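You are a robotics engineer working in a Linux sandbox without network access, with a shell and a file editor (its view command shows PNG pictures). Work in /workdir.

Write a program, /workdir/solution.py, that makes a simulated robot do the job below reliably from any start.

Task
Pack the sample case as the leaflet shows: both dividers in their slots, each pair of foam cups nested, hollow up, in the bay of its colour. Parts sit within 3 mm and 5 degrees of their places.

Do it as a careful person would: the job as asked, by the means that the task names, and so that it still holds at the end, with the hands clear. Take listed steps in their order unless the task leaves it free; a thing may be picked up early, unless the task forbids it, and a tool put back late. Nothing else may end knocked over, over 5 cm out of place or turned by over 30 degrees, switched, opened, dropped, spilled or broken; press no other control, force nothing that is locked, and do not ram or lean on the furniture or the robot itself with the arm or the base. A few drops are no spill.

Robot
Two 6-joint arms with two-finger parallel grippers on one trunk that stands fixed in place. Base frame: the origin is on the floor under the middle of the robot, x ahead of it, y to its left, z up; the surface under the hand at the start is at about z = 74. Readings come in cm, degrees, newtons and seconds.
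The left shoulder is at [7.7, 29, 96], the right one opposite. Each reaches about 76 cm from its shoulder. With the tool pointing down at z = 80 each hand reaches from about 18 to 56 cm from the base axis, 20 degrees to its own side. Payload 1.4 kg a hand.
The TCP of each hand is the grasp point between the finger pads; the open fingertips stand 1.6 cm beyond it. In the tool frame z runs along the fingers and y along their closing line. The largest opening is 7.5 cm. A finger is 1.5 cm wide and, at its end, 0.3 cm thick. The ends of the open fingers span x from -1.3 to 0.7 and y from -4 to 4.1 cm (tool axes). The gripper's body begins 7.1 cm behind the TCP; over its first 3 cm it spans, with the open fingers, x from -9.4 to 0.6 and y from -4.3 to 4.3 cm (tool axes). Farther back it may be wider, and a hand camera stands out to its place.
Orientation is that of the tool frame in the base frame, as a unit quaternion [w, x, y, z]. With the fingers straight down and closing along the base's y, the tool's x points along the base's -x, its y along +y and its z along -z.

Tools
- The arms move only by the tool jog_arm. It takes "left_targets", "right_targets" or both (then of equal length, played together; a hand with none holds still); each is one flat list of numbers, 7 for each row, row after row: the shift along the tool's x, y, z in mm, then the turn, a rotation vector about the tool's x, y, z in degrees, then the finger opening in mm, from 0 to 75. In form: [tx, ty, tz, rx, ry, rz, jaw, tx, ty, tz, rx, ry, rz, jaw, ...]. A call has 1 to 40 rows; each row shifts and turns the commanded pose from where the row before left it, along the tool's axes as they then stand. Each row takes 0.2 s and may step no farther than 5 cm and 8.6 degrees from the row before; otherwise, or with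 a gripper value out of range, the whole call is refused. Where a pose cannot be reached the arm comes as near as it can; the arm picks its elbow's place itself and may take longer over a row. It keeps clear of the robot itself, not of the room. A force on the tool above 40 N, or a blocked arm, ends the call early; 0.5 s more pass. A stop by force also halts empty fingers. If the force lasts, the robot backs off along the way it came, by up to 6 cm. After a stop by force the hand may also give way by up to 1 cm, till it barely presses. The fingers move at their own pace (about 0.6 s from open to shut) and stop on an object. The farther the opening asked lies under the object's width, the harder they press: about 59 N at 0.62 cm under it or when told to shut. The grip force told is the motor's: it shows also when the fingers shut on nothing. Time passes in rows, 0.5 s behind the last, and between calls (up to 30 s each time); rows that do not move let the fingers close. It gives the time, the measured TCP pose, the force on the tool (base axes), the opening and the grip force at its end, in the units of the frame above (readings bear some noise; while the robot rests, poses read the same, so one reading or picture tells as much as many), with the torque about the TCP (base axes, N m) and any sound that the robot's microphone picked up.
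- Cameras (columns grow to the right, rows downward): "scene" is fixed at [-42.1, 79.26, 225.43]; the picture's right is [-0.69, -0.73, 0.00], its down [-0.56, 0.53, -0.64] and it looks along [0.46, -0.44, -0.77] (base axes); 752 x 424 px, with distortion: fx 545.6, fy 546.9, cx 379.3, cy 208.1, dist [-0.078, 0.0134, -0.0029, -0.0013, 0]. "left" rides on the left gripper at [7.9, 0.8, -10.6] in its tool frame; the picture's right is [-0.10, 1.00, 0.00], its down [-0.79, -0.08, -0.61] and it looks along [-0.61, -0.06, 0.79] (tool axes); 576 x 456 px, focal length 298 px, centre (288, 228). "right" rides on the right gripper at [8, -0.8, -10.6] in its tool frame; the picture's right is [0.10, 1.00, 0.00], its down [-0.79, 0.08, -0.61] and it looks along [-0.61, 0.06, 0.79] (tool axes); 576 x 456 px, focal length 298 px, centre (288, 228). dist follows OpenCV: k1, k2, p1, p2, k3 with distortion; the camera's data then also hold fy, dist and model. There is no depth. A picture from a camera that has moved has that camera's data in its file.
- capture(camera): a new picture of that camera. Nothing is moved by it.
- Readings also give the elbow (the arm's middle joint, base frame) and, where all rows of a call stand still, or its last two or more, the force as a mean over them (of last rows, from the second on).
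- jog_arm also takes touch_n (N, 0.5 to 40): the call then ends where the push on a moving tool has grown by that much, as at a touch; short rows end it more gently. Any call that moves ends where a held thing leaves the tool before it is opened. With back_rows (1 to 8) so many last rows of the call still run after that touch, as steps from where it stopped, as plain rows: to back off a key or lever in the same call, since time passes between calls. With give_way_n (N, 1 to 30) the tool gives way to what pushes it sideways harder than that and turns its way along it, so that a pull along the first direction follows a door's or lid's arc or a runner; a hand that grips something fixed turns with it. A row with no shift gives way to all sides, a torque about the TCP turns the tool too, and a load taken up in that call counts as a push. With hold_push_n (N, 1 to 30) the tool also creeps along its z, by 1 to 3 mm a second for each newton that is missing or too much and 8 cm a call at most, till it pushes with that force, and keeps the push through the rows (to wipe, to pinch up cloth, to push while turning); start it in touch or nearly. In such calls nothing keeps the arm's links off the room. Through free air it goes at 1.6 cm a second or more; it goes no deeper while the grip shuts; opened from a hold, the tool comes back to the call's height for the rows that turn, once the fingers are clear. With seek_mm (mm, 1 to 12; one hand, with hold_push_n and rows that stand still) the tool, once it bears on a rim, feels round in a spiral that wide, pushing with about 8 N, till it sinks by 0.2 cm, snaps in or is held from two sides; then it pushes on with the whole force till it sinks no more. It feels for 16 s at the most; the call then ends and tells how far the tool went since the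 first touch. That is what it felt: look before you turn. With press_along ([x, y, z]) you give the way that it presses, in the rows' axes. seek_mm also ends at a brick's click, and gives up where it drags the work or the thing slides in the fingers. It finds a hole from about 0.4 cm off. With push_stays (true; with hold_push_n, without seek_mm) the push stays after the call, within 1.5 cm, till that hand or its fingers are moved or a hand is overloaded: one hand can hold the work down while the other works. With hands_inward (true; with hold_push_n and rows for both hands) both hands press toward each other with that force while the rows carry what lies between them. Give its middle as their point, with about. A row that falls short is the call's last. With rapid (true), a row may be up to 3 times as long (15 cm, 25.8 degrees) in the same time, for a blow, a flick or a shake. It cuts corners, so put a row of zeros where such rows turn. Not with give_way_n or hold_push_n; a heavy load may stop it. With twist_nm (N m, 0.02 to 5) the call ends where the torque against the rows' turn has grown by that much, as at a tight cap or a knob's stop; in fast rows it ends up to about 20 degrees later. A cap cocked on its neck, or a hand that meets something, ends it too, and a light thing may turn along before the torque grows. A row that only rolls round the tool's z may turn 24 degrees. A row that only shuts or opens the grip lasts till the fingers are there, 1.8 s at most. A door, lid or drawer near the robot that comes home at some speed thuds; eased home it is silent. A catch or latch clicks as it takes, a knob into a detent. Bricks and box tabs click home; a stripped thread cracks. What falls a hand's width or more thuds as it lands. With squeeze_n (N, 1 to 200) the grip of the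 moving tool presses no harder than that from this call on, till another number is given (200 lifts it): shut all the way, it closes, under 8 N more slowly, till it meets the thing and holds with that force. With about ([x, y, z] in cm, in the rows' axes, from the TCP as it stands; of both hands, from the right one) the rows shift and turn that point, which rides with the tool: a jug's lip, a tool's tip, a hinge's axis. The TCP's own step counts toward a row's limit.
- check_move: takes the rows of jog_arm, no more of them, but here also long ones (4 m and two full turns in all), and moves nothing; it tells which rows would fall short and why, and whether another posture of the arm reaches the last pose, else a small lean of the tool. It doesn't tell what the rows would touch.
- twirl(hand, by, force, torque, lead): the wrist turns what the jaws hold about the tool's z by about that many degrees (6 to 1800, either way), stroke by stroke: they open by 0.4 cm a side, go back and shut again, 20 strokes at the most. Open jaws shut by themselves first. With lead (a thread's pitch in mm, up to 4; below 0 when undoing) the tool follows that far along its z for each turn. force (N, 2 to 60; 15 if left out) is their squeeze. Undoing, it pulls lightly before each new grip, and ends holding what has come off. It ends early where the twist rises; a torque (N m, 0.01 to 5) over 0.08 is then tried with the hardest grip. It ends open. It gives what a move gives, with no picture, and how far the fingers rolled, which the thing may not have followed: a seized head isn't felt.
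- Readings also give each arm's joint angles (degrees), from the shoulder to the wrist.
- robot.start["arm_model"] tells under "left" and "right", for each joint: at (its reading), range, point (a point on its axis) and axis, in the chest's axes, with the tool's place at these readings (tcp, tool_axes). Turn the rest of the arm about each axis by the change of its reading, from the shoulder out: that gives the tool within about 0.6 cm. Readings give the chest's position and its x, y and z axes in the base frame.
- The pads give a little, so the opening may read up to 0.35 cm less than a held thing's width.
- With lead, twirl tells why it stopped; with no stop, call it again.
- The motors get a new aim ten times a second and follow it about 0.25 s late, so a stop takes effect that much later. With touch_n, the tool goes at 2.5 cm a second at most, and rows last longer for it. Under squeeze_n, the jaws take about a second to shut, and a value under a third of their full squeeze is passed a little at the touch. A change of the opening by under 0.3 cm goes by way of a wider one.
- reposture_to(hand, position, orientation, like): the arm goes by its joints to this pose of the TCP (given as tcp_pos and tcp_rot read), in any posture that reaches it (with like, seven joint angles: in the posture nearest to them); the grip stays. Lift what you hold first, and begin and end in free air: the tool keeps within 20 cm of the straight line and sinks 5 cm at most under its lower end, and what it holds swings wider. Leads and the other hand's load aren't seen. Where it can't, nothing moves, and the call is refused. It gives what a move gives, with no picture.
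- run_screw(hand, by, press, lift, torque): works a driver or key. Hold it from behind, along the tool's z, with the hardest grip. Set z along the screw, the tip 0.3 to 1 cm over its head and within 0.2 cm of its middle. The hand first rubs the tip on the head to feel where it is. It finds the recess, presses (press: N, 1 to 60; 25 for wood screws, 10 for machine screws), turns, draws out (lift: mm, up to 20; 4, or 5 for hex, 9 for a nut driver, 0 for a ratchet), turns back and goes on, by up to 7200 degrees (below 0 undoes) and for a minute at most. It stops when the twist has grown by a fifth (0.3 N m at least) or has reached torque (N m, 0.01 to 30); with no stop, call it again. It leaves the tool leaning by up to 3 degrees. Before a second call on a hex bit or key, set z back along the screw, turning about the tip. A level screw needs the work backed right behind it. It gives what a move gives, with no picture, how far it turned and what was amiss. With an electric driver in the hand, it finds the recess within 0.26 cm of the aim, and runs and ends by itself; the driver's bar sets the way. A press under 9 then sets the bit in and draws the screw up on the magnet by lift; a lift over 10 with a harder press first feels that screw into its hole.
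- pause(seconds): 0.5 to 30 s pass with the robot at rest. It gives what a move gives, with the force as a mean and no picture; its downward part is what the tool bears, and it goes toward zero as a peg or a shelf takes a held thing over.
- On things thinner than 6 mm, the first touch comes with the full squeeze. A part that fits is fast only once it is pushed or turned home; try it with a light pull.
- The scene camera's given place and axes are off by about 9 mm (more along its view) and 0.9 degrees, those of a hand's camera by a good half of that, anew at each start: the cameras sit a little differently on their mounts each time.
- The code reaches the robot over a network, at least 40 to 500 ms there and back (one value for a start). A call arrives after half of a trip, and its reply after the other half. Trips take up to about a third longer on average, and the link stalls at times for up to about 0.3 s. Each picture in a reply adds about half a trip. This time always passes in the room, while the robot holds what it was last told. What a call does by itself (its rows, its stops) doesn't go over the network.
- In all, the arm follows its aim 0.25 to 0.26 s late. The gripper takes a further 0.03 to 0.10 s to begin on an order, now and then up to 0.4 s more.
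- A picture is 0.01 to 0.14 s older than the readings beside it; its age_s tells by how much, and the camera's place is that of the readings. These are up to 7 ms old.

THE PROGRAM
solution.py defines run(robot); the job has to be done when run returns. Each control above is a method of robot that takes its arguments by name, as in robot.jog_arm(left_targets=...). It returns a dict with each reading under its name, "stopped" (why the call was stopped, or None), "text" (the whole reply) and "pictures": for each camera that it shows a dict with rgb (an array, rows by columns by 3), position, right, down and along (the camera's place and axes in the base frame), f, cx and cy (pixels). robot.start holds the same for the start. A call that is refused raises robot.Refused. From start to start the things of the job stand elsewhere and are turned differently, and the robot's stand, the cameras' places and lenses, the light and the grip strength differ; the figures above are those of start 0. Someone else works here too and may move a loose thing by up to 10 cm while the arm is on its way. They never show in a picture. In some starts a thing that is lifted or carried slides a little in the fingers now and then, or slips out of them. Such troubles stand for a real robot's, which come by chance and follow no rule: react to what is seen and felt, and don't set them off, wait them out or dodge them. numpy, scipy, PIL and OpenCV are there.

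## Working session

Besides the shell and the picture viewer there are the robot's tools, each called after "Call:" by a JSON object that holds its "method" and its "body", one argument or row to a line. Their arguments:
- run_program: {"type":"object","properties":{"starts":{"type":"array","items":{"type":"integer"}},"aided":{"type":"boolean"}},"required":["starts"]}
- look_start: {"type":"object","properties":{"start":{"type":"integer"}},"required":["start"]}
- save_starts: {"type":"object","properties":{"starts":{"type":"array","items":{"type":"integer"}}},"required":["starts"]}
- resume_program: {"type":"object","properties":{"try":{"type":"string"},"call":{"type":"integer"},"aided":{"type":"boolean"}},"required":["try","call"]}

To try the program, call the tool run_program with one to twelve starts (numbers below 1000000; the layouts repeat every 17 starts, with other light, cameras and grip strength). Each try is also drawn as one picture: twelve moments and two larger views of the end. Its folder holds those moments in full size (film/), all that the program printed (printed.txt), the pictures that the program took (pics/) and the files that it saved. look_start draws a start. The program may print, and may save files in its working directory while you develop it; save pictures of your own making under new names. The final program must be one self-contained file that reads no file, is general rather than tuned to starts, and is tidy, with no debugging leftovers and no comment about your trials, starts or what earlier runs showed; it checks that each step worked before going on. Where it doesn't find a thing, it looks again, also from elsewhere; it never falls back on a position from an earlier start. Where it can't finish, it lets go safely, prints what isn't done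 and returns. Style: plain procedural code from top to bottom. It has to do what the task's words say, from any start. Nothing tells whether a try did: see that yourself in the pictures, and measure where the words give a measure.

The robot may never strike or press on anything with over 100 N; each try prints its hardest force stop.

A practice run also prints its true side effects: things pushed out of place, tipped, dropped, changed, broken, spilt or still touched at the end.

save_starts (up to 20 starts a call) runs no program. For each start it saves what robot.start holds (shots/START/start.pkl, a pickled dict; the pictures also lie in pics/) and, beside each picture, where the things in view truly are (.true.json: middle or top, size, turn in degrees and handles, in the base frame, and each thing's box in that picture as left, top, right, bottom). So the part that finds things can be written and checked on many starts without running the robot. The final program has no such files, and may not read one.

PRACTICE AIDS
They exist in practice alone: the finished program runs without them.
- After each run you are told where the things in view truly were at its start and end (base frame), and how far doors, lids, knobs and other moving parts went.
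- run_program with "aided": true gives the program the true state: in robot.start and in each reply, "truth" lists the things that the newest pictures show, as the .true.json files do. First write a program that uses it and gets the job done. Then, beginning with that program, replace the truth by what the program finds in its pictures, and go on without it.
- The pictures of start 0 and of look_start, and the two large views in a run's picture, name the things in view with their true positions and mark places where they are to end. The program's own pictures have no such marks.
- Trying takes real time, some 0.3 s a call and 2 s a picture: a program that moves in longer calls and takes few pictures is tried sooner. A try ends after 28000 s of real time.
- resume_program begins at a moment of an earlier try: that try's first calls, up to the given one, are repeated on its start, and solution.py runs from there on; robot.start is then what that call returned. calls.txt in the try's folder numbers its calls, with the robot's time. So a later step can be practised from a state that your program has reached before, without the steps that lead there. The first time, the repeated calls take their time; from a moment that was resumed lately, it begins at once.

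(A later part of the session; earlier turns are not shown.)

```bash
cd /workdir/dev; wc -l p*_*.py; cat p1_math.py p2_move.py p3_shapes.py
```

```text
  219 p1_math.py
   73 p2_move.py
   86 p3_shapes.py
  234 p4_see.py
  168 p5_plan.py
  106 p6_calib.py
  179 p7_find.py
  154 p8_grip.py
  178 p9_track.py
  211 pa_handle.py
  140 pb_main.py
 1748 total
"""Pack the sample case: two crossed dividers, then a nested pair of foam cups in each bay.

Lengths are in cm and angles in degrees. Poses are 4 x 4 matrices in the robot's base frame, with z counted from the
board. Most pose functions take whole arrays of poses.
"""
import itertools

import cv2
import numpy as np
from scipy.optimize import least_squares
from scipy.spatial.transform import Rotation

HANDS = ('left', 'right')
UP = np.array([0.0, 0.0, 1.0])
BOARD_HEIGHT = 74.8


class Trouble(Exception):
    """A step could not be done as planned."""


# ---------------------------------------------------------------- poses

def length(v):
    return np.linalg.norm(v, axis=-1)


def unit(v):
    return np.asarray(v, float) / (length(v)[..., None] + 1e-12)


def wrap(angle, half=180.0):
    return (angle + half) % (2 * half) - half


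def stack(*columns):
    return np.stack(np.broadcast_arrays(*columns), axis=-1).astype(float)


def grid(*values):
    """Every combination of the values, as one array for each."""
    return [a.ravel() for a in np.meshgrid(*values, indexing='ij')]


def turn(x=0.0, y=0.0, z=0.0):
    """Pose that turns by the rotation vector (x, y, z)."""
    v = np.radians(stack(x, y, z))
    return pose(Rotation.from_rotvec(v.reshape(-1, 3)).as_matrix().reshape(v.shape + (3,)))


def shift(x=0.0, y=0.0, z=0.0):
    return pose(np.eye(3), stack(x, y, z))


def pose(R, p=(0, 0, 0)):
    R, p = np.asarray(R, float), np.asarray(p, float)
    T = np.zeros(np.broadcast_shapes(R.shape[:-2], p.shape[:-1]) + (4, 4))
    T[..., :3, :3], T[..., :3, 3], T[..., 3, 3] = R, p, 1
    return T


def inverse(T):
    return np.linalg.inv(T)


def apply(T, points):
    origin = T[:3, 3] if T.ndim == 2 else T[..., None, :3, 3]
    return np.asarray(points, float) @ T[..., :3, :3].swapaxes(-1, -2) + origin


def nudged(T, step):
    """T shifted by step[:3] and turned about its own origin by step[3:], in the outer frame's axes."""
    step = np.asarray(step, float)
    R = turn(*np.moveaxis(step[..., 3:], -1, 0))[..., :3, :3]
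    return pose(R @ T[..., :3, :3], T[..., :3, 3] + step[..., :3])


def offset(T, origin):
    """The step for which nudged(origin, step) is T."""
    R = T[..., :3, :3] @ origin[..., :3, :3].swapaxes(-1, -2)
    angles = np.degrees(Rotation.from_matrix(R.reshape(-1, 3, 3)).as_rotvec()).reshape(R.shape[:-1])
    return np.concatenate([T[..., :3, 3] - origin[..., :3, 3], angles], axis=-1)


def apart(A, B):
    """Distance and angle between two poses."""
    step = offset(A, B)
    return length(step[..., :3]), length(step[..., 3:])


def square(R):
    u, _, vt = np.linalg.svd(np.asarray(R, float))
    return u @ vt


def heading(T):
    return np.degrees(np.arctan2(T[..., 1, 0] - T[..., 0, 1], T[..., 0, 0] + T[..., 1, 1]))


def tilt_of(T):
    return np.degrees(np.arccos(np.clip(T[..., 2, 2], -1, 1)))


def levelled(T, z=0.0):
    return shift(T[0, 3], T[1, 3], z) @ turn(z=heading(T))


def tool_at(x, y, z, yaw=0.0, pitch=0.0):
    """Fingers down, with the camera looking toward the heading yaw; pitch swings the fingers that way."""
    return shift(x, y, z) @ turn(z=yaw) @ turn(y=180 - np.asarray(pitch))


# ---------------------------------------------------------------- the arms

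# What an arm's readings miss: joint zeros (6), place and tilt of its base (5), sag of the wrist (2) and the camera's
# seat (6), with the spreads to expect before anything is seen.
FLAW_USUAL = np.array([0, 0.6, 0, 0, 0, 0, 0, 0, 0.1, 0, -0.7, 0.4, 0.75, 0, 0, 0, 0, 0, 0])
FLAW_SPREAD = np.array([1.5, 1, 1, 3.5, 2.5, 2.5, 1.5, 1.5, 1.5, 0.7, 0.7, 0.2, 0.2, 0.5, 0.5, 0.5, 0.6, 0.6, 0.6])


def read_pose(reply, hand):
    w, x, y, z = reply[hand + '_tcp_rot']
    return pose(Rotation.from_quat([x, y, z, w]).as_matrix(), reply[hand + '_tcp_pos'] - BOARD_HEIGHT * UP)


def camera_pose(picture):
    axes = square(np.array([picture['right'], picture['down'], picture['along']]).T)
    return pose(axes, picture['position'] - BOARD_HEIGHT * UP)


def make_arm(robot, hand):
    """Link lengths and joint limits from the arm model, and the arm's state."""
    start = robot.start
    model = start['arm_model'][hand]
    joints = [0, 1, 3, 4, 5, 6]
    chest = start['chest position'] - BOARD_HEIGHT * UP
    point = np.array(model['point'], float)[joints] + chest
    axis = np.array(model['axis'], float)[joints]
    tool = pose(square(np.array(model['tool_axes']).T), model['tcp'] + chest)
    wrist = point[4] + axis[4] * ((point[5] - point[4]) @ axis[4])
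    side = unit(axis[1])
    arm = dict(robot=robot, hand=hand, side=1 if hand == 'left' else -1,
               base=np.r_[point[0, :2], point[1, 2]], reach=(point[1] - point[0]) @ np.cross(side, UP),
               links=length([point[2] - point[1], point[3] - point[2], wrist - point[3]]),
               wrist=apply(inverse(tool), wrist), flaws=FLAW_USUAL.copy(), read=read_pose(start, hand),
               jaw=75.0, width=start[hand + '_gripper_width'], thing=None, tips=None)
    sign = np.sign([axis[0, 2], 1, 1, 1, axis[4] @ np.cross(wrist - point[3], side), -axis[5] @ tool[:3, 2]])
    zero = np.array(model['at'])[joints] - sign * posture(arm, tool)
    arm['limits'] = np.sort((np.array(model['range'])[joints] - zero[:, None]) * sign[:, None], axis=1)
    arm['limits'][1:3, 0] = np.maximum(arm['limits'][1:3, 0], [-42, 15])
    arm['seat'] = inverse(arm['read']) @ camera_pose(start['pictures'][hand])
    return arm


def posture(arm, T):
    """Joint angles (base, shoulder, elbow, wrist pitch, wrist yaw, roll) for a tool pose as it is read."""
    R = T[..., :3, :3]
    wrist = T[..., :3, 3] + R @ arm['wrist'] - arm['base']
    upper, fore, last = arm['links']
    swing = np.arctan2(wrist[..., 1], wrist[..., 0])
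    local = np.cos(swing)[..., None] * R[..., 0, :] + np.sin(swing)[..., None] * R[..., 1, :]
    across = np.cos(swing)[..., None] * R[..., 1, :] - np.sin(swing)[..., None] * R[..., 0, :]
    pitch = np.arctan2(local[..., 2], R[..., 2, 2]) % (2 * np.pi)
    back = np.cos(pitch)[..., None] * local - np.sin(pitch)[..., None] * R[..., 2, :]
    r = length(wrist[..., :2]) - arm['reach'] - last * np.sin(pitch)
    h = wrist[..., 2] - last * np.cos(pitch)
    elbow = np.arccos(np.clip((r * r + h * h - upper ** 2 - fore ** 2) / (2 * upper * fore), -1, 1))
    shoulder = np.arctan2(r, h) - np.arctan2(fore * np.sin(elbow), upper + fore * np.cos(elbow))
    return wrap(np.degrees(stack(swing, shoulder, elbow, pitch - shoulder - elbow,
                                 np.arcsin(np.clip(across[..., 2], -1, 1)), np.arctan2(back[..., 1], back[..., 0]))))


def skeleton(arm, q):
    """At joint angles q: the tool pose, the places of elbow, forearm's end and wrist, and the two wrist axes."""
    q = np.radians(q)
    out = stack(np.cos(q[..., 0]), np.sin(q[..., 0]), 0)
    side = stack(-out[..., 1], out[..., 0], 0)
    angles = np.cumsum(q[..., 1:4], axis=-1)[..., None]
    links = np.sin(angles) * out[..., None, :] + np.cos(angles) * UP
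    places = (arm['base'] + arm['reach'] * out)[..., None, :] + np.cumsum(links * arm['links'][:, None], axis=-2)
    last, yaw, roll = links[..., 2, :], q[..., 4:5], q[..., 5:6]
    back = np.cross(side, last)
    y = np.cos(yaw) * side - np.sin(yaw) * last
    R = np.stack([np.cos(roll) * back - np.sin(roll) * y, np.sin(roll) * back + np.cos(roll) * y,
                  np.cos(yaw) * last + np.sin(yaw) * side], axis=-1)
    return pose(R, places[..., 2, :] - R @ arm['wrist']), places, np.stack([side, -back], axis=-2)


def joint_room(arm, read):
    """Degrees left to the nearest joint limit; below zero where the pose cannot be reached."""
    q = posture(arm, read)
    return np.minimum(q - arm['limits'][:, 0], arm['limits'][:, 1] - q).min(-1)


def mounting(arm):
    return nudged(pose(np.eye(3), arm['base']), np.r_[arm['flaws'][6:11], 0]) @ pose(np.eye(3), -arm['base'])


def true_tool(arm, read=None):
    """Where the tool really is when it is read at the given pose (by default: now)."""
    read = arm['read'] if read is None else read
    q = posture(arm, read)
    _, places, axes = skeleton(arm, q)
    lever = apply(read, [[-3.5, 0, -11]]) - places[..., 1:, :]
    q[..., 3:5] += 0.1 * arm['flaws'][11:13] * np.cross(lever, axes)[..., 2]
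    return mounting(arm) @ skeleton(arm, q + arm['flaws'][:6])[0]


def camera_seat(arm):
    """The camera's true pose in the tool frame."""
    return nudged(np.eye(4), arm['flaws'][13:]) @ arm['seat']


def reading_for(arm, T):
    """The pose that is read when the tool really is at T."""
    wanted = posture(arm, inverse(mounting(arm)) @ T)
    q = wanted - arm['flaws'][:6]
    q = q + wanted - posture(arm, inverse(mounting(arm)) @ true_tool(arm, skeleton(arm, q)[0]))
    return np.where((wanted[..., 2] > 10)[..., None, None], skeleton(arm, q)[0], shift(z=500))


# ---------------------------------------------------------------- moving

def rows_for(arm, poses):
    """The rows that lead from each pose to the next."""
    rows = offset(inverse(poses[:-1]) @ poses[1:], np.eye(4)) * [10, 10, 10, 1, 1, 1]
    return np.c_[rows, np.full(len(rows), arm['jaw'])]


def jog(arm, path=(), jaw=None, rest=0, **options):
    """Play poses (as they are to be read) as rows, counted from the present reading. Tells why it stopped, if so."""
    hand = arm['hand']
    if jaw is not None:
        arm['jaw'] = float(jaw)
    poses = np.array([arm['read'], *path])
    if len(path) and joint_room(arm, poses[1:]).min() < min(0.0, joint_room(arm, poses[0]) - 0.5):
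        raise Trouble('a pose is out of reach')
    rows = rows_for(arm, np.concatenate([poses, poses[[-1] * rest]]))
    for k in range(0, len(rows), 40):
        reply = arm['robot'].jog_arm(**{hand + '_targets': rows[k:k + 40].ravel().tolist()}, **options)
        arm.update(read=read_pose(reply, hand), width=reply[hand + '_gripper_width'])
        if reply['stopped']:
            return reply['stopped']
    return None


def robot_agrees(arm, path):
    """Whether the robot would follow the poses all the way; it shuns its own body."""
    poses = np.array([arm['read'], *path[::-(1 + len(path) // 41)][::-1]])
    try:
        reply = arm['robot'].check_move(**{arm['hand'] + '_targets': rows_for(arm, poses).ravel().tolist()})
    except arm['robot'].Refused:
        return False
    if 'fall short' in reply['text']: log('   CHECK', reply['text'][:150], posture(arm, poses[-1]))
    return 'fall short' not in reply['text']


def straight(A, B, step=1.5):
    """Poses along the straight way from A to B, B included."""
    distance, angle = apart(A, B)
    count = int(np.ceil(max(distance / step, angle / min(3 * step, 6), 1)))
    return nudged(A, np.arange(1, count + 1)[:, None] / count * offset(B, A))


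def sweep(arm, postures, step=3.0):
    """Poses that lead evenly through the given joint angles, gently at both ends."""
    fine = np.vstack([np.linspace(a, b, 20) for a, b in zip(postures, postures[1:])])
    poses = skeleton(arm, fine)[0]
    distance, angle = apart(poses[1:], poses[:-1])
    gone = np.r_[0, np.cumsum(np.maximum(distance / step, angle / (2.2 * step)) + 1e-6)]
    speed = np.ones(int(np.ceil(gone[-1])) + 1)
    speed[[0, -1]] = 0.5
    marks = np.cumsum(speed) / speed.sum() * gone[-1]
    return skeleton(arm, stack(*[np.interp(marks, gone, joint) for joint in fine.T]))[0]


def slide(arm, T, step=1.5, **options):
    """Move the true tool straight to T."""
    return jog(arm, reading_for(arm, straight(true_tool(arm), T, step)), **options)


def settle(arm, T, within=0.06, lever=8.0, tries=5):
    """Work against the joints' friction until the true tool rests at T; errors of angle count at the given lever."""
    for gain in np.linspace(0.9, 0.6, tries):
        miss = offset(reading_for(arm, T), arm['read'])
        if max(length(miss[:3]), np.radians(length(miss[3:])) * lever) < within:
            return
        jog(arm, straight(arm['read'], nudged(arm['read'], gain * miss), 1.0), rest=1)


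def set_jaw(arm, opening, **options):
    jog(arm, jaw=opening, rest=3, **options)


# ---------------------------------------------------------------- shapes
# The case's frame lies under its middle, x pointing away from the robot. A cup's lies under its foot, x along the
# stripe. A divider's lies at its middle, x along it and z upward as it is packed.

CASE_OUT, CASE_IN, CASE_TOP, FLOOR = 11.78, 11.42, 5.0, 0.42
BAY, CARD, DISC, DISC_SHIFT = 5.79, 4.51, 3.07, 1.09
BAYS = BAY * stack(*grid([1, -1], [1, -1]), 0)
BAY_NAMES = ('black', 'pink', 'beige', 'white')
WALLS = [(turn(z=90 * k) @ shift(11.6, 0, 2.5), np.array([0.2, CASE_OUT, 2.5])) for k in range(4)]
RIBS = [(turn(z=90 * k) @ shift(11, 0, 2.4), np.array([0.4, 0.6, 2.4])) for k in range(4)]
PLATE = np.array([11.25, 0.15, 2.2])
CUP_OUTSIDE = np.array([[1.06, -0.05], [2.78, 0.66], [3.98, 1.68], [4.82, 2.91], [5.01, 3.69]])
CUP_INSIDE = np.array([[0.0, 0.6], [1.43, 0.65], [2.7, 1.17], [3.9, 2.12], [4.87, 3.47]])
CUP_RADIUS, CUP_TOP = CUP_OUTSIDE[-1]
CUP_BALL, STRIPE, NESTED = 5.42, 0.5, 0.64
# Sections of a finger: z, its two edges in x, and its inner and outer face beyond the jaws' opening.
FINGER = np.array([[1.58, -0.47, 0.62, 0.0, 0.27], [-1.09, -2.95, 0.62, 0.09, 0.75], [-3.5, -5.8, 0.62, 0.2, 1.77],
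                   [-4.7, -9.7, 0.62, 0.25, 2.25], [-6.0, -9.9, 0.62, 0.3, 2.4]])
TIP, WIDE = FINGER[0, 0], 7.5


def ring(radius, z, count):
    a = np.arange(count) * 2 * np.pi / count
    return stack(radius * np.cos(a), radius * np.sin(a), z)


def corners(half):
    return stack(*grid([-1, 1], [-1, 1], [-1, 1])) * half


def edge(a, b, side, step=0.5):
    """Samples of a straight edge as rows of point, direction, and the way to its marked (bright or inner) side."""
    a, b = np.asarray(a, float), np.asarray(b, float)
    n = max(1, int(length(b - a) / step))
    t = (np.arange(n)[:, None] + 0.5) / n
    return np.c_[a + t * (b - a), np.tile(unit(b - a), (n, 1)), np.tile(side, (n, 1))]


def moved_edges(T, edges):
    R = T[:3, :3]
    return np.c_[apply(T, edges[:, :3]), edges[:, 3:6] @ R.T, edges[:, 6:9] @ R.T]


def fourfold(edges):
    return np.vstack([moved_edges(turn(z=90 * k), edges) for k in range(4)])


def circle(radius, z, count, side):
    """Samples of a level circle like those of edge(), marked outward (1) or inward (-1)."""
    out = ring(1, 0, count)
    return np.c_[radius * out + z * UP, np.cross(UP, out), side * out]


def floor_edges():
    """The borders of the four cards in the case and of the colour discs on them."""
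    card = fourfold(edge([CARD, -4.2, 0], [CARD, 4.2, 0], [-1, 0, 0]))
    disc = moved_edges(shift(DISC_SHIFT), circle(DISC, 0, 32, 1))
    return np.vstack([moved_edges(shift(x, y, FLOOR + 0.04), np.vstack([card, disc])) for x, y, _ in BAYS])


def finger_section(z, width, side):
    """The four corners of a finger's cross-section at tool height z."""
    x0, x1, inner, outer = [np.interp(-z, -FINGER[:, 0], FINGER[:, k]) for k in range(1, 5)]
    return np.array([[x, side * (width / 2 + y), z] for x in (x0, x1) for y in (inner, outer)])


def finger_edges():
    """The outline of the wide open fingers as their own camera sees it."""
    edges = []
    for side in (-1, 1):
        tip, kink, root = [finger_section(z, WIDE, side) for z in FINGER[:3, 0]]
        edges += [edge(root[3], kink[3], [0, -side, 0], 0.35), edge(kink[3], tip[3], [0, -side, 0], 0.2),
                  edge(tip[3], (tip[2] + tip[3]) / 2, -UP, 0.02), edge(tip[2], tip[0], [0, side, 0], 0.25),
                  edge(tip[0], kink[0], [0, side, 0], 0.3)]
    return np.vstack(edges)


FLOOR_EDGES, FINGER_EDGES = floor_edges(), finger_edges()
OUTER_RIM = fourfold(edge([CASE_OUT, -11.3, CASE_TOP], [CASE_OUT, 11.3, CASE_TOP], [-1, 0, 0]))
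INNER_RIM = fourfold(edge([CASE_IN, -11, CASE_TOP], [CASE_IN, 11, CASE_TOP], [1, 0, 0]))
CUP_RIM = circle(CUP_RADIUS, CUP_TOP, 80, -1)
CUP_HULL = np.vstack([ring(r, z, int(7 * r) * 2) for r, z in CUP_OUTSIDE])
SKIN = {'cup': np.vstack([ring(r, z, int(5 * r)) for r, z in CUP_OUTSIDE[[0, 2, 4]]]),
        'divider': stack(*grid(np.linspace(-1, 1, 24), [0], [-1, 0, 1])) * PLATE}
```

```bash
cd /workdir/dev; cat p4_see.py p5_plan.py
```

```text
# ---------------------------------------------------------------- pictures

GREY = np.ones(3) / 3
# How many pixels away edges are sought in the successive rounds of a fit.
NARROW, BROAD = (8, 6, 4, 3, 2, 2), (22, 14, 9, 6, 4, 3, 2, 2)
COLOUR_AXES = np.array([GREY, [1.0, -1.0, 0.0], [0.4, 0.4, -0.8]])


def project(view, points):
    c = apply(inverse(view['pose']), points)
    return c[..., :2] / np.maximum(c[..., 2:], 0.5) * view['f'] + view['centre']


def sample(image, uv):
    flat = np.asarray(uv, np.float32).reshape(-1, uv.shape[-2], 2)
    values = cv2.remap(image, flat[..., 0], flat[..., 1], cv2.INTER_LINEAR, borderMode=cv2.BORDER_REPLICATE)
    return values.reshape(uv.shape[:-1] + image.shape[2:])


def make_view(world, arm, picture):
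    """A hand camera's picture with its true pose and the mask of the pixels that the hands leave free."""
    read = camera_pose(picture) @ inverse(arm['seat'])
    view = dict(image=cv2.GaussianBlur(picture['rgb'].astype(np.float32), (0, 0), 0.7), f=picture['f'], read=read,
                centre=np.array([picture['cx'], picture['cy']]) - 0.5, pose=true_tool(arm, read) @ camera_seat(arm),
                discs=arm.get('discs'))
    mask = np.zeros(picture['rgb'].shape[:2], np.uint8)
    mask[[0, -1]] = mask[:, [0, -1]] = 1
    for each in world['arms']:
        T = true_tool(each, read if each is arm else None)
        pieces = [np.vstack([finger_section(z, each['width'], side) for z in pair])
                  for side in (-1, 1) for pair in zip(FINGER[:-1, 0], FINGER[1:, 0])]
        pieces.append(corners([5.3, 4.6, 2.3]) + [-4.6, 0, -8])
        for piece in pieces:
            points = apply(T, piece)
            if each is arm or apply(inverse(view['pose']), points)[:, 2].min() > 2:
                cv2.fillConvexPoly(mask, cv2.convexHull(np.round(project(view, points)).astype(np.int32)), 1)
    view['free'] = (1 - cv2.dilate(mask, np.ones((7, 7), np.uint8))).astype(np.float32)
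    return view


def look(world, arm):
    return make_view(world, arm, arm['robot'].capture(camera=arm['hand'])['pictures'][arm['hand']])


def is_held(thing):
    return 'hand' in (thing['carrier'] or ())


def place_of(thing, case=None):
    """Where a thing is taken to be now; it may ride with a hand or with the case, for which a pose can be given."""
    carrier = thing['carrier']
    if carrier is None:
        return thing['pose']
    return (true_tool(carrier) if is_held(thing) else carrier['pose'] if case is None else case) @ thing['pose']


def put(thing, T, carrier=None):
    thing.update(carrier=carrier, pose=np.eye(4))
    thing['pose'] = inverse(place_of(thing)) @ T


def solids(world, without=(), case=None):
    """The known things as boxes (pose, half size) and cups (pose)."""
    case = world['case']['pose'] if case is None else case
    boxes = [] if case is None else [(case @ T, half) for T, half in WALLS + RIBS]
    things = [t for t in world['things'] if t['pose'] is not None and not any(t is other for other in without)]
    boxes += [(place_of(t, case), PLATE) for t in things if t['kind'] == 'divider']
    return boxes, [place_of(t, case) for t in things if t['kind'] == 'cup']


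def in_sight(view, points, boxes=(), cups=()):
    """Which points are in the picture, and not behind a hand, a box or a cup."""
    eye = view['pose'][:3, 3]
    seen = ((points - eye) @ view['pose'][:3, 2] > 2) & (sample(view['free'], project(view, points)) > 0.9)
    for T, half in boxes:
        a = apply(inverse(T), points)
        t = (np.array([-1, 1])[:, None, None] * (half - 0.03) - a) / (apply(inverse(T), eye) - a + 1e-9)
        near, far = t.min(0).max(1), t.max(0).min(1)
        seen &= (near > far) | (far < 0) | (near > 1)
    for T in cups:
        a = apply(inverse(T), points)
        d = apply(inverse(T), eye) - a + 1e-9
        for radius, z in CUP_OUTSIDE[1:]:
            t = (z - a[:, 2]) / d[:, 2]
            seen &= (t < 0) | (t > 1) | (length(a[:, :2] + t[:, None] * d[:, :2]) > radius + 0.15)
    return seen


def visible(view, edges, boxes=(), cups=()):
    return edges[in_sight(view, edges[:, :3], boxes, cups)] if len(edges) else edges


def tone(rgb):
    """Brightness (logarithmic) and two tints, scaled so that shading counts little."""
    c = rgb @ COLOUR_AXES.T
    return np.concatenate([0.5 * np.log(c[..., :1] + 20), 1.5 * c[..., 1:] / (c[..., :1] + 30)], axis=-1)


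def match_edges(view, edges, reach, key=None, inside=None):
    """The picture's edge next to each sample: a rise of the colour mix `key` toward the marked side, or else any
    change of colour, the more readily where the marked side has the tone `inside`."""
    uv = project(view, edges[:, :3])
    along = unit(project(view, edges[:, :3] + 0.01 * edges[:, 3:6]) - uv)
    normal = np.c_[-along[:, 1], along[:, 0]]
    normal[((project(view, edges[:, :3] + 0.01 * edges[:, 6:9]) - uv) * normal).sum(1) < 0] *= -1
    s = np.arange(-reach - 2, reach + 2.01, 0.5)
    line = uv[:, None] + s[:, None] * normal[:, None]
    profile = sum(sample(view['image'], line + k * along[:, None]) for k in (-1.2, 0, 1.2)) / 3
    slope = (profile[:, 2:] - profile[:, :-2]) / (profile.mean((1, 2))[:, None, None] + 20)
    slope = length(slope @ COLOUR_AXES.T) if key is None else slope @ key
    before, here, after = slope[:, 2:-4], slope[:, 3:-3], slope[:, 4:-2]
    s = s[4:-4]
    score = np.sqrt(np.clip(here, 0, 0.1)) * ((here >= after) & (here > before) & (here > 0.015))
    score = score * np.exp(-(s / reach) ** 2)
    if inside is not None:
        score = score / (1 + (length(tone(profile[:, 8:]) - inside) / 0.2) ** 2)
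    i, k = np.arange(len(uv)), score.argmax(1)
    a, b, c = before[i, k], here[i, k], after[i, k]
    return s[k] + 0.25 * (a - c) / np.minimum(a - 2 * b + c, -1e-6), normal, score[i, k] > 0


def loose(distance, angle):
    """Weight that lets a pose stray by about these cm and degrees (numbers or triples)."""
    return np.diag(1 / np.r_[np.broadcast_to(distance, 3), np.broadcast_to(angle, 3)])


def hinged(T, frame, distance, angle):
    """Like loose, for a thing at T, but counted at the origin of `frame` and along its axes."""
    lever = np.radians(np.cross(np.eye(3), frame[:3, 3] - T[:3, 3])).T
    axes = frame[:3, :3].T
    return loose(distance, angle) @ np.block([[axes, axes @ lever], [np.zeros((3, 3)), axes]])


def fit_edges(T, views, outline, reaches, weight):
    """Refine the pose T so that outline(T, view, reach), a list of (edges, key, inside), lies on the pictures' edges.
    `weight` ties it to where it began. Gives the pose, the information in it, the count and the share of the samples
    that were met, and that share for the direction in which it is least."""
    expected, tie = T, weight.T @ weight
    for reach in reaches:
        rows = [np.zeros((0, 9))]
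        for view in views:
            for edges, key, inside in outline(T, view, reach):
                if len(edges):
                    miss, normal, found = match_edges(view, edges, reach, key, inside)
                    c = apply(inverse(view['pose']), edges[:, :3])
                    pull = np.c_[normal, -(normal * c[:, :2]).sum(1) / c[:, 2]] * view['f'] / c[:, 2:]
                    pull = pull @ view['pose'][:3, :3].T
                    rows.append(np.c_[pull, np.radians(np.cross(edges[:, :3] - T[:3, 3], pull)),
                                      np.where(found, miss, 1e3), edges[:, 3:5]])
        slopes, misses, directions = np.split(np.vstack(rows), [6, 7], axis=1)
        misses, step = misses[:, 0], np.zeros(6)
        for scale in np.array([0.5, 0.35, 0.25, 0.2, 0.2]) * max(reach, 2.5):
            trust = (misses < 1e3) / (1 + ((misses - slopes @ step) / scale) ** 2) / max(1, reach / 3) ** 2
            information = slopes.T @ (slopes * trust[:, None])
            step = np.linalg.solve(information + tie, slopes.T @ (trust * misses) + tie @ offset(expected, T))
        T = nudged(T, step)
    met = np.abs(misses - slopes @ step) < np.maximum(0.6, 0.03 * length(slopes[:, :3]))
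    ratio = np.linalg.solve(directions.T @ directions + 8 * np.eye(2), directions[met].T @ directions[met] + 5 * np.eye(2))
    return dict(pose=T, information=information, count=met.sum(), share=met.sum() / max(len(met), 1),
                least=np.linalg.eigvals(ratio).real.min())


def search(view, layers, yaws, count, span=48, cell=0.4):
    """The likeliest level poses (z = 0) of a shape, given as layers of edges that each lie at one height."""
    slopes = [cv2.Sobel(tone(view['image']).astype(np.float32), -1, *order) / 8 for order in ((1, 0), (0, 1))]
    ahead = view['pose'][:3, 3] + 25 * view['pose'][:3, :3] @ [0, -0.4, 1]
    steps = np.arange(-span, span, cell)
    x, y = np.meshgrid(ahead[0] + steps, ahead[1] + steps)
    scores = np.zeros((len(yaws),) + x.shape, np.float32)
    for edges in layers:
        points = stack(x, y, edges[0, 2])
        uv = project(view, points)
        du, dv = [sample(slope, uv) for slope in slopes]
        gx, gy = [du * d[..., :1] + dv * d[..., 1:] for d in np.gradient(uv, axis=(1, 0))]
        power = (du ** 2 + dv ** 2).sum(-1)
        field = ((gx + 1j * gy) ** 2).sum(-1) / ((gx ** 2 + gy ** 2).sum(-1) + 1e-12) * power / (power + 0.012 ** 2)
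        field *= sample(view['free'], uv) * ((points - view['pose'][:3, 3]) @ view['pose'][:3, 2] > 5)
        for score, yaw in zip(scores, yaws):
            turned = moved_edges(turn(z=yaw), edges)
            middle = int(np.abs(turned[:, :2]).max() / cell) + 3
            kernel = np.zeros((2 * middle + 1,) * 2, complex)
            column, row = np.round(turned[:, :2].T / cell).astype(int) + middle
            np.add.at(kernel, (row, column), -(turned[:, 3] + 1j * turned[:, 4]) ** 2)
            for part in (np.real, np.imag):
                score += cv2.filter2D(part(field).astype(np.float32), -1, cv2.GaussianBlur(part(kernel), (0, 0), 0.8))
    best, which, found = scores.max(0), scores.argmax(0), []
    for _ in range(count):
        k = np.unravel_index(best.argmax(), best.shape)
        found.append((float(best[k]), shift(x[k], y[k]) @ turn(z=yaws[which[k]])))
        best[np.hypot(x - x[k], y - y[k]) < 2] = -np.inf
    return found


# ---------------------------------------------------------------- the case

def fit_case(world, view, T, reaches, weight):
    """Fit the case by its cards, its rim and the tops of the dividers that are packed."""
    def outline(T, view, reach):
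        hiding = solids(world, case=T)
        parts = [(visible(view, moved_edges(T, edges), *hiding), key, None) for edges, key in
                 ((FLOOR_EDGES, GREY), (INNER_RIM, GREY), (OUTER_RIM, GREY if reach > 2 else None))]
        for thing in world['things'][:2]:
            if thing['packed']:
                edges = divider_edges(place_of(thing, T), view)
                edges = edges[edges[:, 2] > T[2, 3] + FLOOR + 2 * PLATE[2] - 0.15]
                parts.append((visible(view, edges, *hiding), DIVIDERS[thing['name']]['key'] if reach > 2 else None, None))
        return parts
    return fit_edges(T, [view], outline, reaches, weight)


def disc_tones(view, T):
    """The tone of the colour disc in each bay of the empty case, or NaN where it does not show."""
    tones = np.full((len(BAYS), 3), np.nan)
    for k, bay in enumerate(BAYS):
        points = apply(T, ring(2, FLOOR, 16) + bay + [DISC_SHIFT, 0, 0])
        points = points[in_sight(view, points, [(T @ wall, half) for wall, half in WALLS])]
        if len(points) > 8:
            tones[k] = np.median(tone(sample(view['image'], project(view, points))), axis=0)
    return tones


def search_case(world, view, aim_error):
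    """The best fit of the case anywhere in the picture; the camera's aim may be off by aim_error degrees."""
    guesses = []
    for x, y in set(itertools.product((-aim_error, 0, aim_error), repeat=2)):
        aimed = nudged(view['pose'], [0, 0, 0, x, y, 0])
        for score, T in search(dict(view, pose=aimed), [FLOOR_EDGES, np.vstack([OUTER_RIM, INNER_RIM])], np.arange(-36, 37, 4), 3):
            guesses.append((score, view['pose'] @ inverse(aimed) @ T))
    guesses.sort(key=lambda guess: -guess[0])
    weight = loose([2, 2, 0.3 + aim_error], [0.5 + aim_error, 0.5 + aim_error, 4])
    fits = [fit_case(world, view, T, (10, 7, 5, 3, 2, 2), weight) for _, T in guesses[:5]]
    return max(fits, key=lambda fit: fit['count'] * fit['share'])


# ---------------------------------------------------------------- keeping clear

# Balls (x, y, z, radius) around the gripper's body, the wrist and the camera, in the tool frame.
HAND_BALLS = np.array([[x, y, -7.9, 1.25] for x in np.linspace(-8.7, -0.1, 6) for y in (-3.5, 3.5)]
                      + [[x, y, -9, 2.0] for x in (-8.4, -4.6, -0.9) for y in (-3.3, 0, 3.3)]
                      + [[-4.4, 0, -11.5, 4], [-4.4, 0, -14, 4], [-4.4, 0, -16.6, 4.5],
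                         [2, 0, -11.5, 2], [5, 0, -11.5, 2], [8.3, 0, -11.2, 3]])
PLATFORM = (shift(4.3, 0, 7.9), np.array([12, 44, 3.2]))
# The space kept free for the leaflet behind the case and for the room's walls beside the table, from the case.
SURROUNDINGS = [(shift(13.5, 0, -0.8) @ turn(y=24) @ shift(10, 0, 14), np.array([10, 35, 17.5])),
                (shift(0, 88, 0), np.array([90, 20, 90])), (shift(0, -88, 0), np.array([90, 20, 90]))]
CLUTTER_TOP = 5.5


def partner(world, arm):
    return next(each for each in world['arms'] if each is not arm)


def arm_balls(arm, T):
    """Centres and radii of balls that cover the hand's body and the arm's links at the true tool pose T."""
    _, places, axes = skeleton(arm, posture(arm, inverse(mounting(arm)) @ T))
    shares = np.array([[0, 0.5, 0.5], [0, 1, 0], [0.25, 0.75, 0], [0.5, 0.5, 0], [0.75, 0.25, 0], [1, 0, 0]])
    links = np.concatenate([shares @ places, places[..., 2:, :] + 4.2 * axes[..., 1:, :]], axis=-2)
    links = links @ mounting(arm)[:3, :3].T + mounting(arm)[:3, 3]
    return (np.concatenate([apply(T, HAND_BALLS[:, :3]), links], axis=-2),
            np.r_[HAND_BALLS[:, 3], 5, 5, 5, 5, 5, 6.5, 4.5])


def finger_points(width):
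    heights = np.r_[np.arange(TIP, -1.6, -0.15), -2, -2.7, -3.5, -4.1, -4.7, -6]
    return np.vstack([finger_section(z, width, side) for z in heights for side in (-1, 1)])


def distance_to(points, boxes=(), cups=(), floor=0.0):
    """Signed distance from each point to the nearest solid; cups count as filled."""
    distance = points[..., 2] - floor
    for T, half in boxes:
        out = np.abs(apply(inverse(T), points)) - half
        distance = np.minimum(distance, length(np.maximum(out, 0)) + np.minimum(out.max(-1), 0))
    for T in cups:
        local = apply(inverse(T), points)
        distance = np.minimum(distance, np.maximum(length(local - CUP_BALL * UP) - CUP_BALL, local[..., 2] - CUP_TOP))
    return distance


def clearance(world, arm, T, width, touched=(), floor=0.0, load=None):
    """Least gap between the arm at each pose T and all that stands around. The fingers may meet the things `touched`;
    `load` are points in the tool frame that go along."""
    balls, radii = arm_balls(arm, T)
    fine = apply(T, finger_points(width) if load is None else np.vstack([finger_points(width), load]))
    fixed = [(world['platform'] @ PLATFORM[0], PLATFORM[1])] + [(world['home'] @ S, half) for S, half in SURROUNDINGS]
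    boxes, cups = solids(world, [arm['thing'], *touched])
    gap = distance_to(fine, boxes + fixed, cups, floor).min(-1)
    boxes, cups = solids(world, [arm['thing']])
    gap = np.minimum(gap, (distance_to(balls, boxes + fixed, cups, floor) - radii).min(-1))
    # The robot itself shuns its platform by the readings, not by the true pose.
    read = reading_for(arm, T)
    gap = np.minimum(gap, distance_to(apply(read, finger_points(width)[::5]), [PLATFORM], floor=-50).min(-1) + 0.3)
    as_read = distance_to(apply(read, HAND_BALLS[:, :3]), [PLATFORM], floor=-50) - HAND_BALLS[:, 3]
    return np.minimum(gap, as_read.min(-1))


def all_balls(arm, T):
    """Like arm_balls, with small balls on the fingers and on what they hold."""
    balls, radii = arm_balls(arm, T)
    points = finger_points(arm['width'])[::13]
    if arm['thing'] is not None:
        points = np.vstack([points, apply(arm['thing']['pose'], SKIN[arm['thing']['kind']][::2])])
    return np.concatenate([balls, apply(T, points)], axis=-2), np.r_[radii, np.ones(len(points))]


def partner_gap(world, arm, T, other_at=None):
    other = partner(world, arm)
    (near, radii), (far, far_radii) = all_balls(arm, T), all_balls(other, true_tool(other) if other_at is None else other_at)
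    return (length(near[..., None, :] - far) - radii[:, None] - far_radii).min((-1, -2)) - 2.5


def airborne_gap(world, arm, T):
    """Clearance of the arm with its load when it has to stay above everything on the table."""
    thing = arm['thing']
    load = None if thing is None else apply(thing['pose'], SKIN[thing['kind']])
    gap = clearance(world, arm, T, max(arm['width'], 1), floor=CLUTTER_TOP, load=load)
    return np.minimum(gap, partner_gap(world, arm, T)) - world['doubt']


def effort(arm, reads):
    return length((posture(arm, reads) - posture(arm, arm['read'])) * [1, 1, 1, 0.6, 0.6, 0.4])


def level_ways(arm, goal):
    """Rows of joint angles that carry the held thing straight to the goal without tipping it, turning either way."""
    hold = arm['thing']['pose']
    start, end = true_tool(arm, np.array([arm['read'], goal])) @ hold
    step = offset(end, start)
    ways = []
    for extra in (0, -360):
        steps = np.linspace(0, 1, 25)[:, None] * (step + np.r_[0, 0, 0, extra * unit(step[3:])])
        reads = reading_for(arm, nudged(start, steps) @ inverse(hold))
        if joint_room(arm, reads).min() > 1 and np.abs(np.diff(posture(arm, reads), axis=0)).max() < 30:
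            ways.append(posture(arm, reads))
    return ways


def routes(world, arm, goal):
    """One row of poses after another that takes the arm through free air to the pose `goal` as read."""
    ends = posture(arm, np.array([arm['read'], goal]))
    needed = min(0.6, airborne_gap(world, arm, true_tool(arm, np.array([arm['read'], goal]))).min() - 0.1)
    random = np.random.default_rng(0)
    ways = ([] if arm['thing'] is None else level_ways(arm, goal)) + [ends]
    for size in np.linspace(0.15, 1, 120):
        bend = size * (random.normal(size=6) * [10, 12, 15, 15, 15, 10] - [0, 20, 0, 0, 0, 0])
        inner = np.linspace(*ends, 7)[[1, 5]] + bend
        ways.append(np.vstack([ends[0], np.clip(inner, arm['limits'][:, 0] + 3, arm['limits'][:, 1] - 3), ends[1]]))
    for way in ways:
        path = sweep(arm, way)
        if airborne_gap(world, arm, true_tool(arm, path)).min() >= needed:
            yield path


def travel(world, arm, choices, jaw=None):
    """Go through free air to the first of the true tool poses that there is a way to. Tells whether there was one."""
    goals = reading_for(arm, np.reshape(choices, (-1, 4, 4)))
    for goal in goals[joint_room(arm, goals) > 0.5][:5]:
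        for path in itertools.islice(routes(world, arm, goal), 3):
            if robot_agrees(arm, path):
                stopped = jog(arm, path, jaw, rest=1)
                distance, angle = apart(goal, arm['read'])
                if stopped or distance > 1.5 or angle > 4:
                    raise Trouble(f"the {arm['hand']} arm did not get where it was sent ({stopped or 'it fell short'})")
                return True
    return False


def best_first(world, arm, poses, penalty=0.0, room=5.0):
    """Those of the poses in free air that the arm can take, the cheapest first."""
    reads = reading_for(arm, poses)
    cost = penalty + effort(arm, reads) / 100
    order = np.argsort(np.where(joint_room(arm, reads) > room, cost, np.inf))[:(joint_room(arm, reads) > room).sum()]
    for k in range(0, len(order), 60):
        some = poses[order[k:k + 60]]
        free = airborne_gap(world, arm, some) > 0.7
        if free.any():
            return some[free]
    return poses[:0]


def viewpoints(arm, target, distance, slant, yaw, twist=0.0):
    """Tool poses that show the target in the free upper part of the picture, slanting from above toward yaw."""
    ray = arm['seat'][:3, :3] @ unit([0, -0.4, 1])
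    aimed = tool_at(*target, yaw, slant - np.degrees(np.arctan2(-ray[0], ray[2])))
    back = np.multiply.outer(distance, ray) + arm['seat'][:3, 3]
    return aimed @ turn(*np.multiply.outer(ray, twist)) @ pose(np.eye(3), -back)


def park(world, arm):
    """Fold the arm out to its own side, clear of the other one's work."""
    if arm.get('parked') is not arm['read']:
        x, y, z, pitch = grid([20, 24], [34, 38, 42, 46], [20, 23], [5, 15])
        poses = tool_at(x, arm['side'] * y, z, arm['side'] * 2 * (y - 34), pitch)
        if not travel(world, arm, best_first(world, arm, poses, -y)):
            raise Trouble(f"the {arm['hand']} arm cannot get out of the way")
        arm['parked'] = arm['read']


def take_over(world, arm):
    park(world, partner(world, arm))
```

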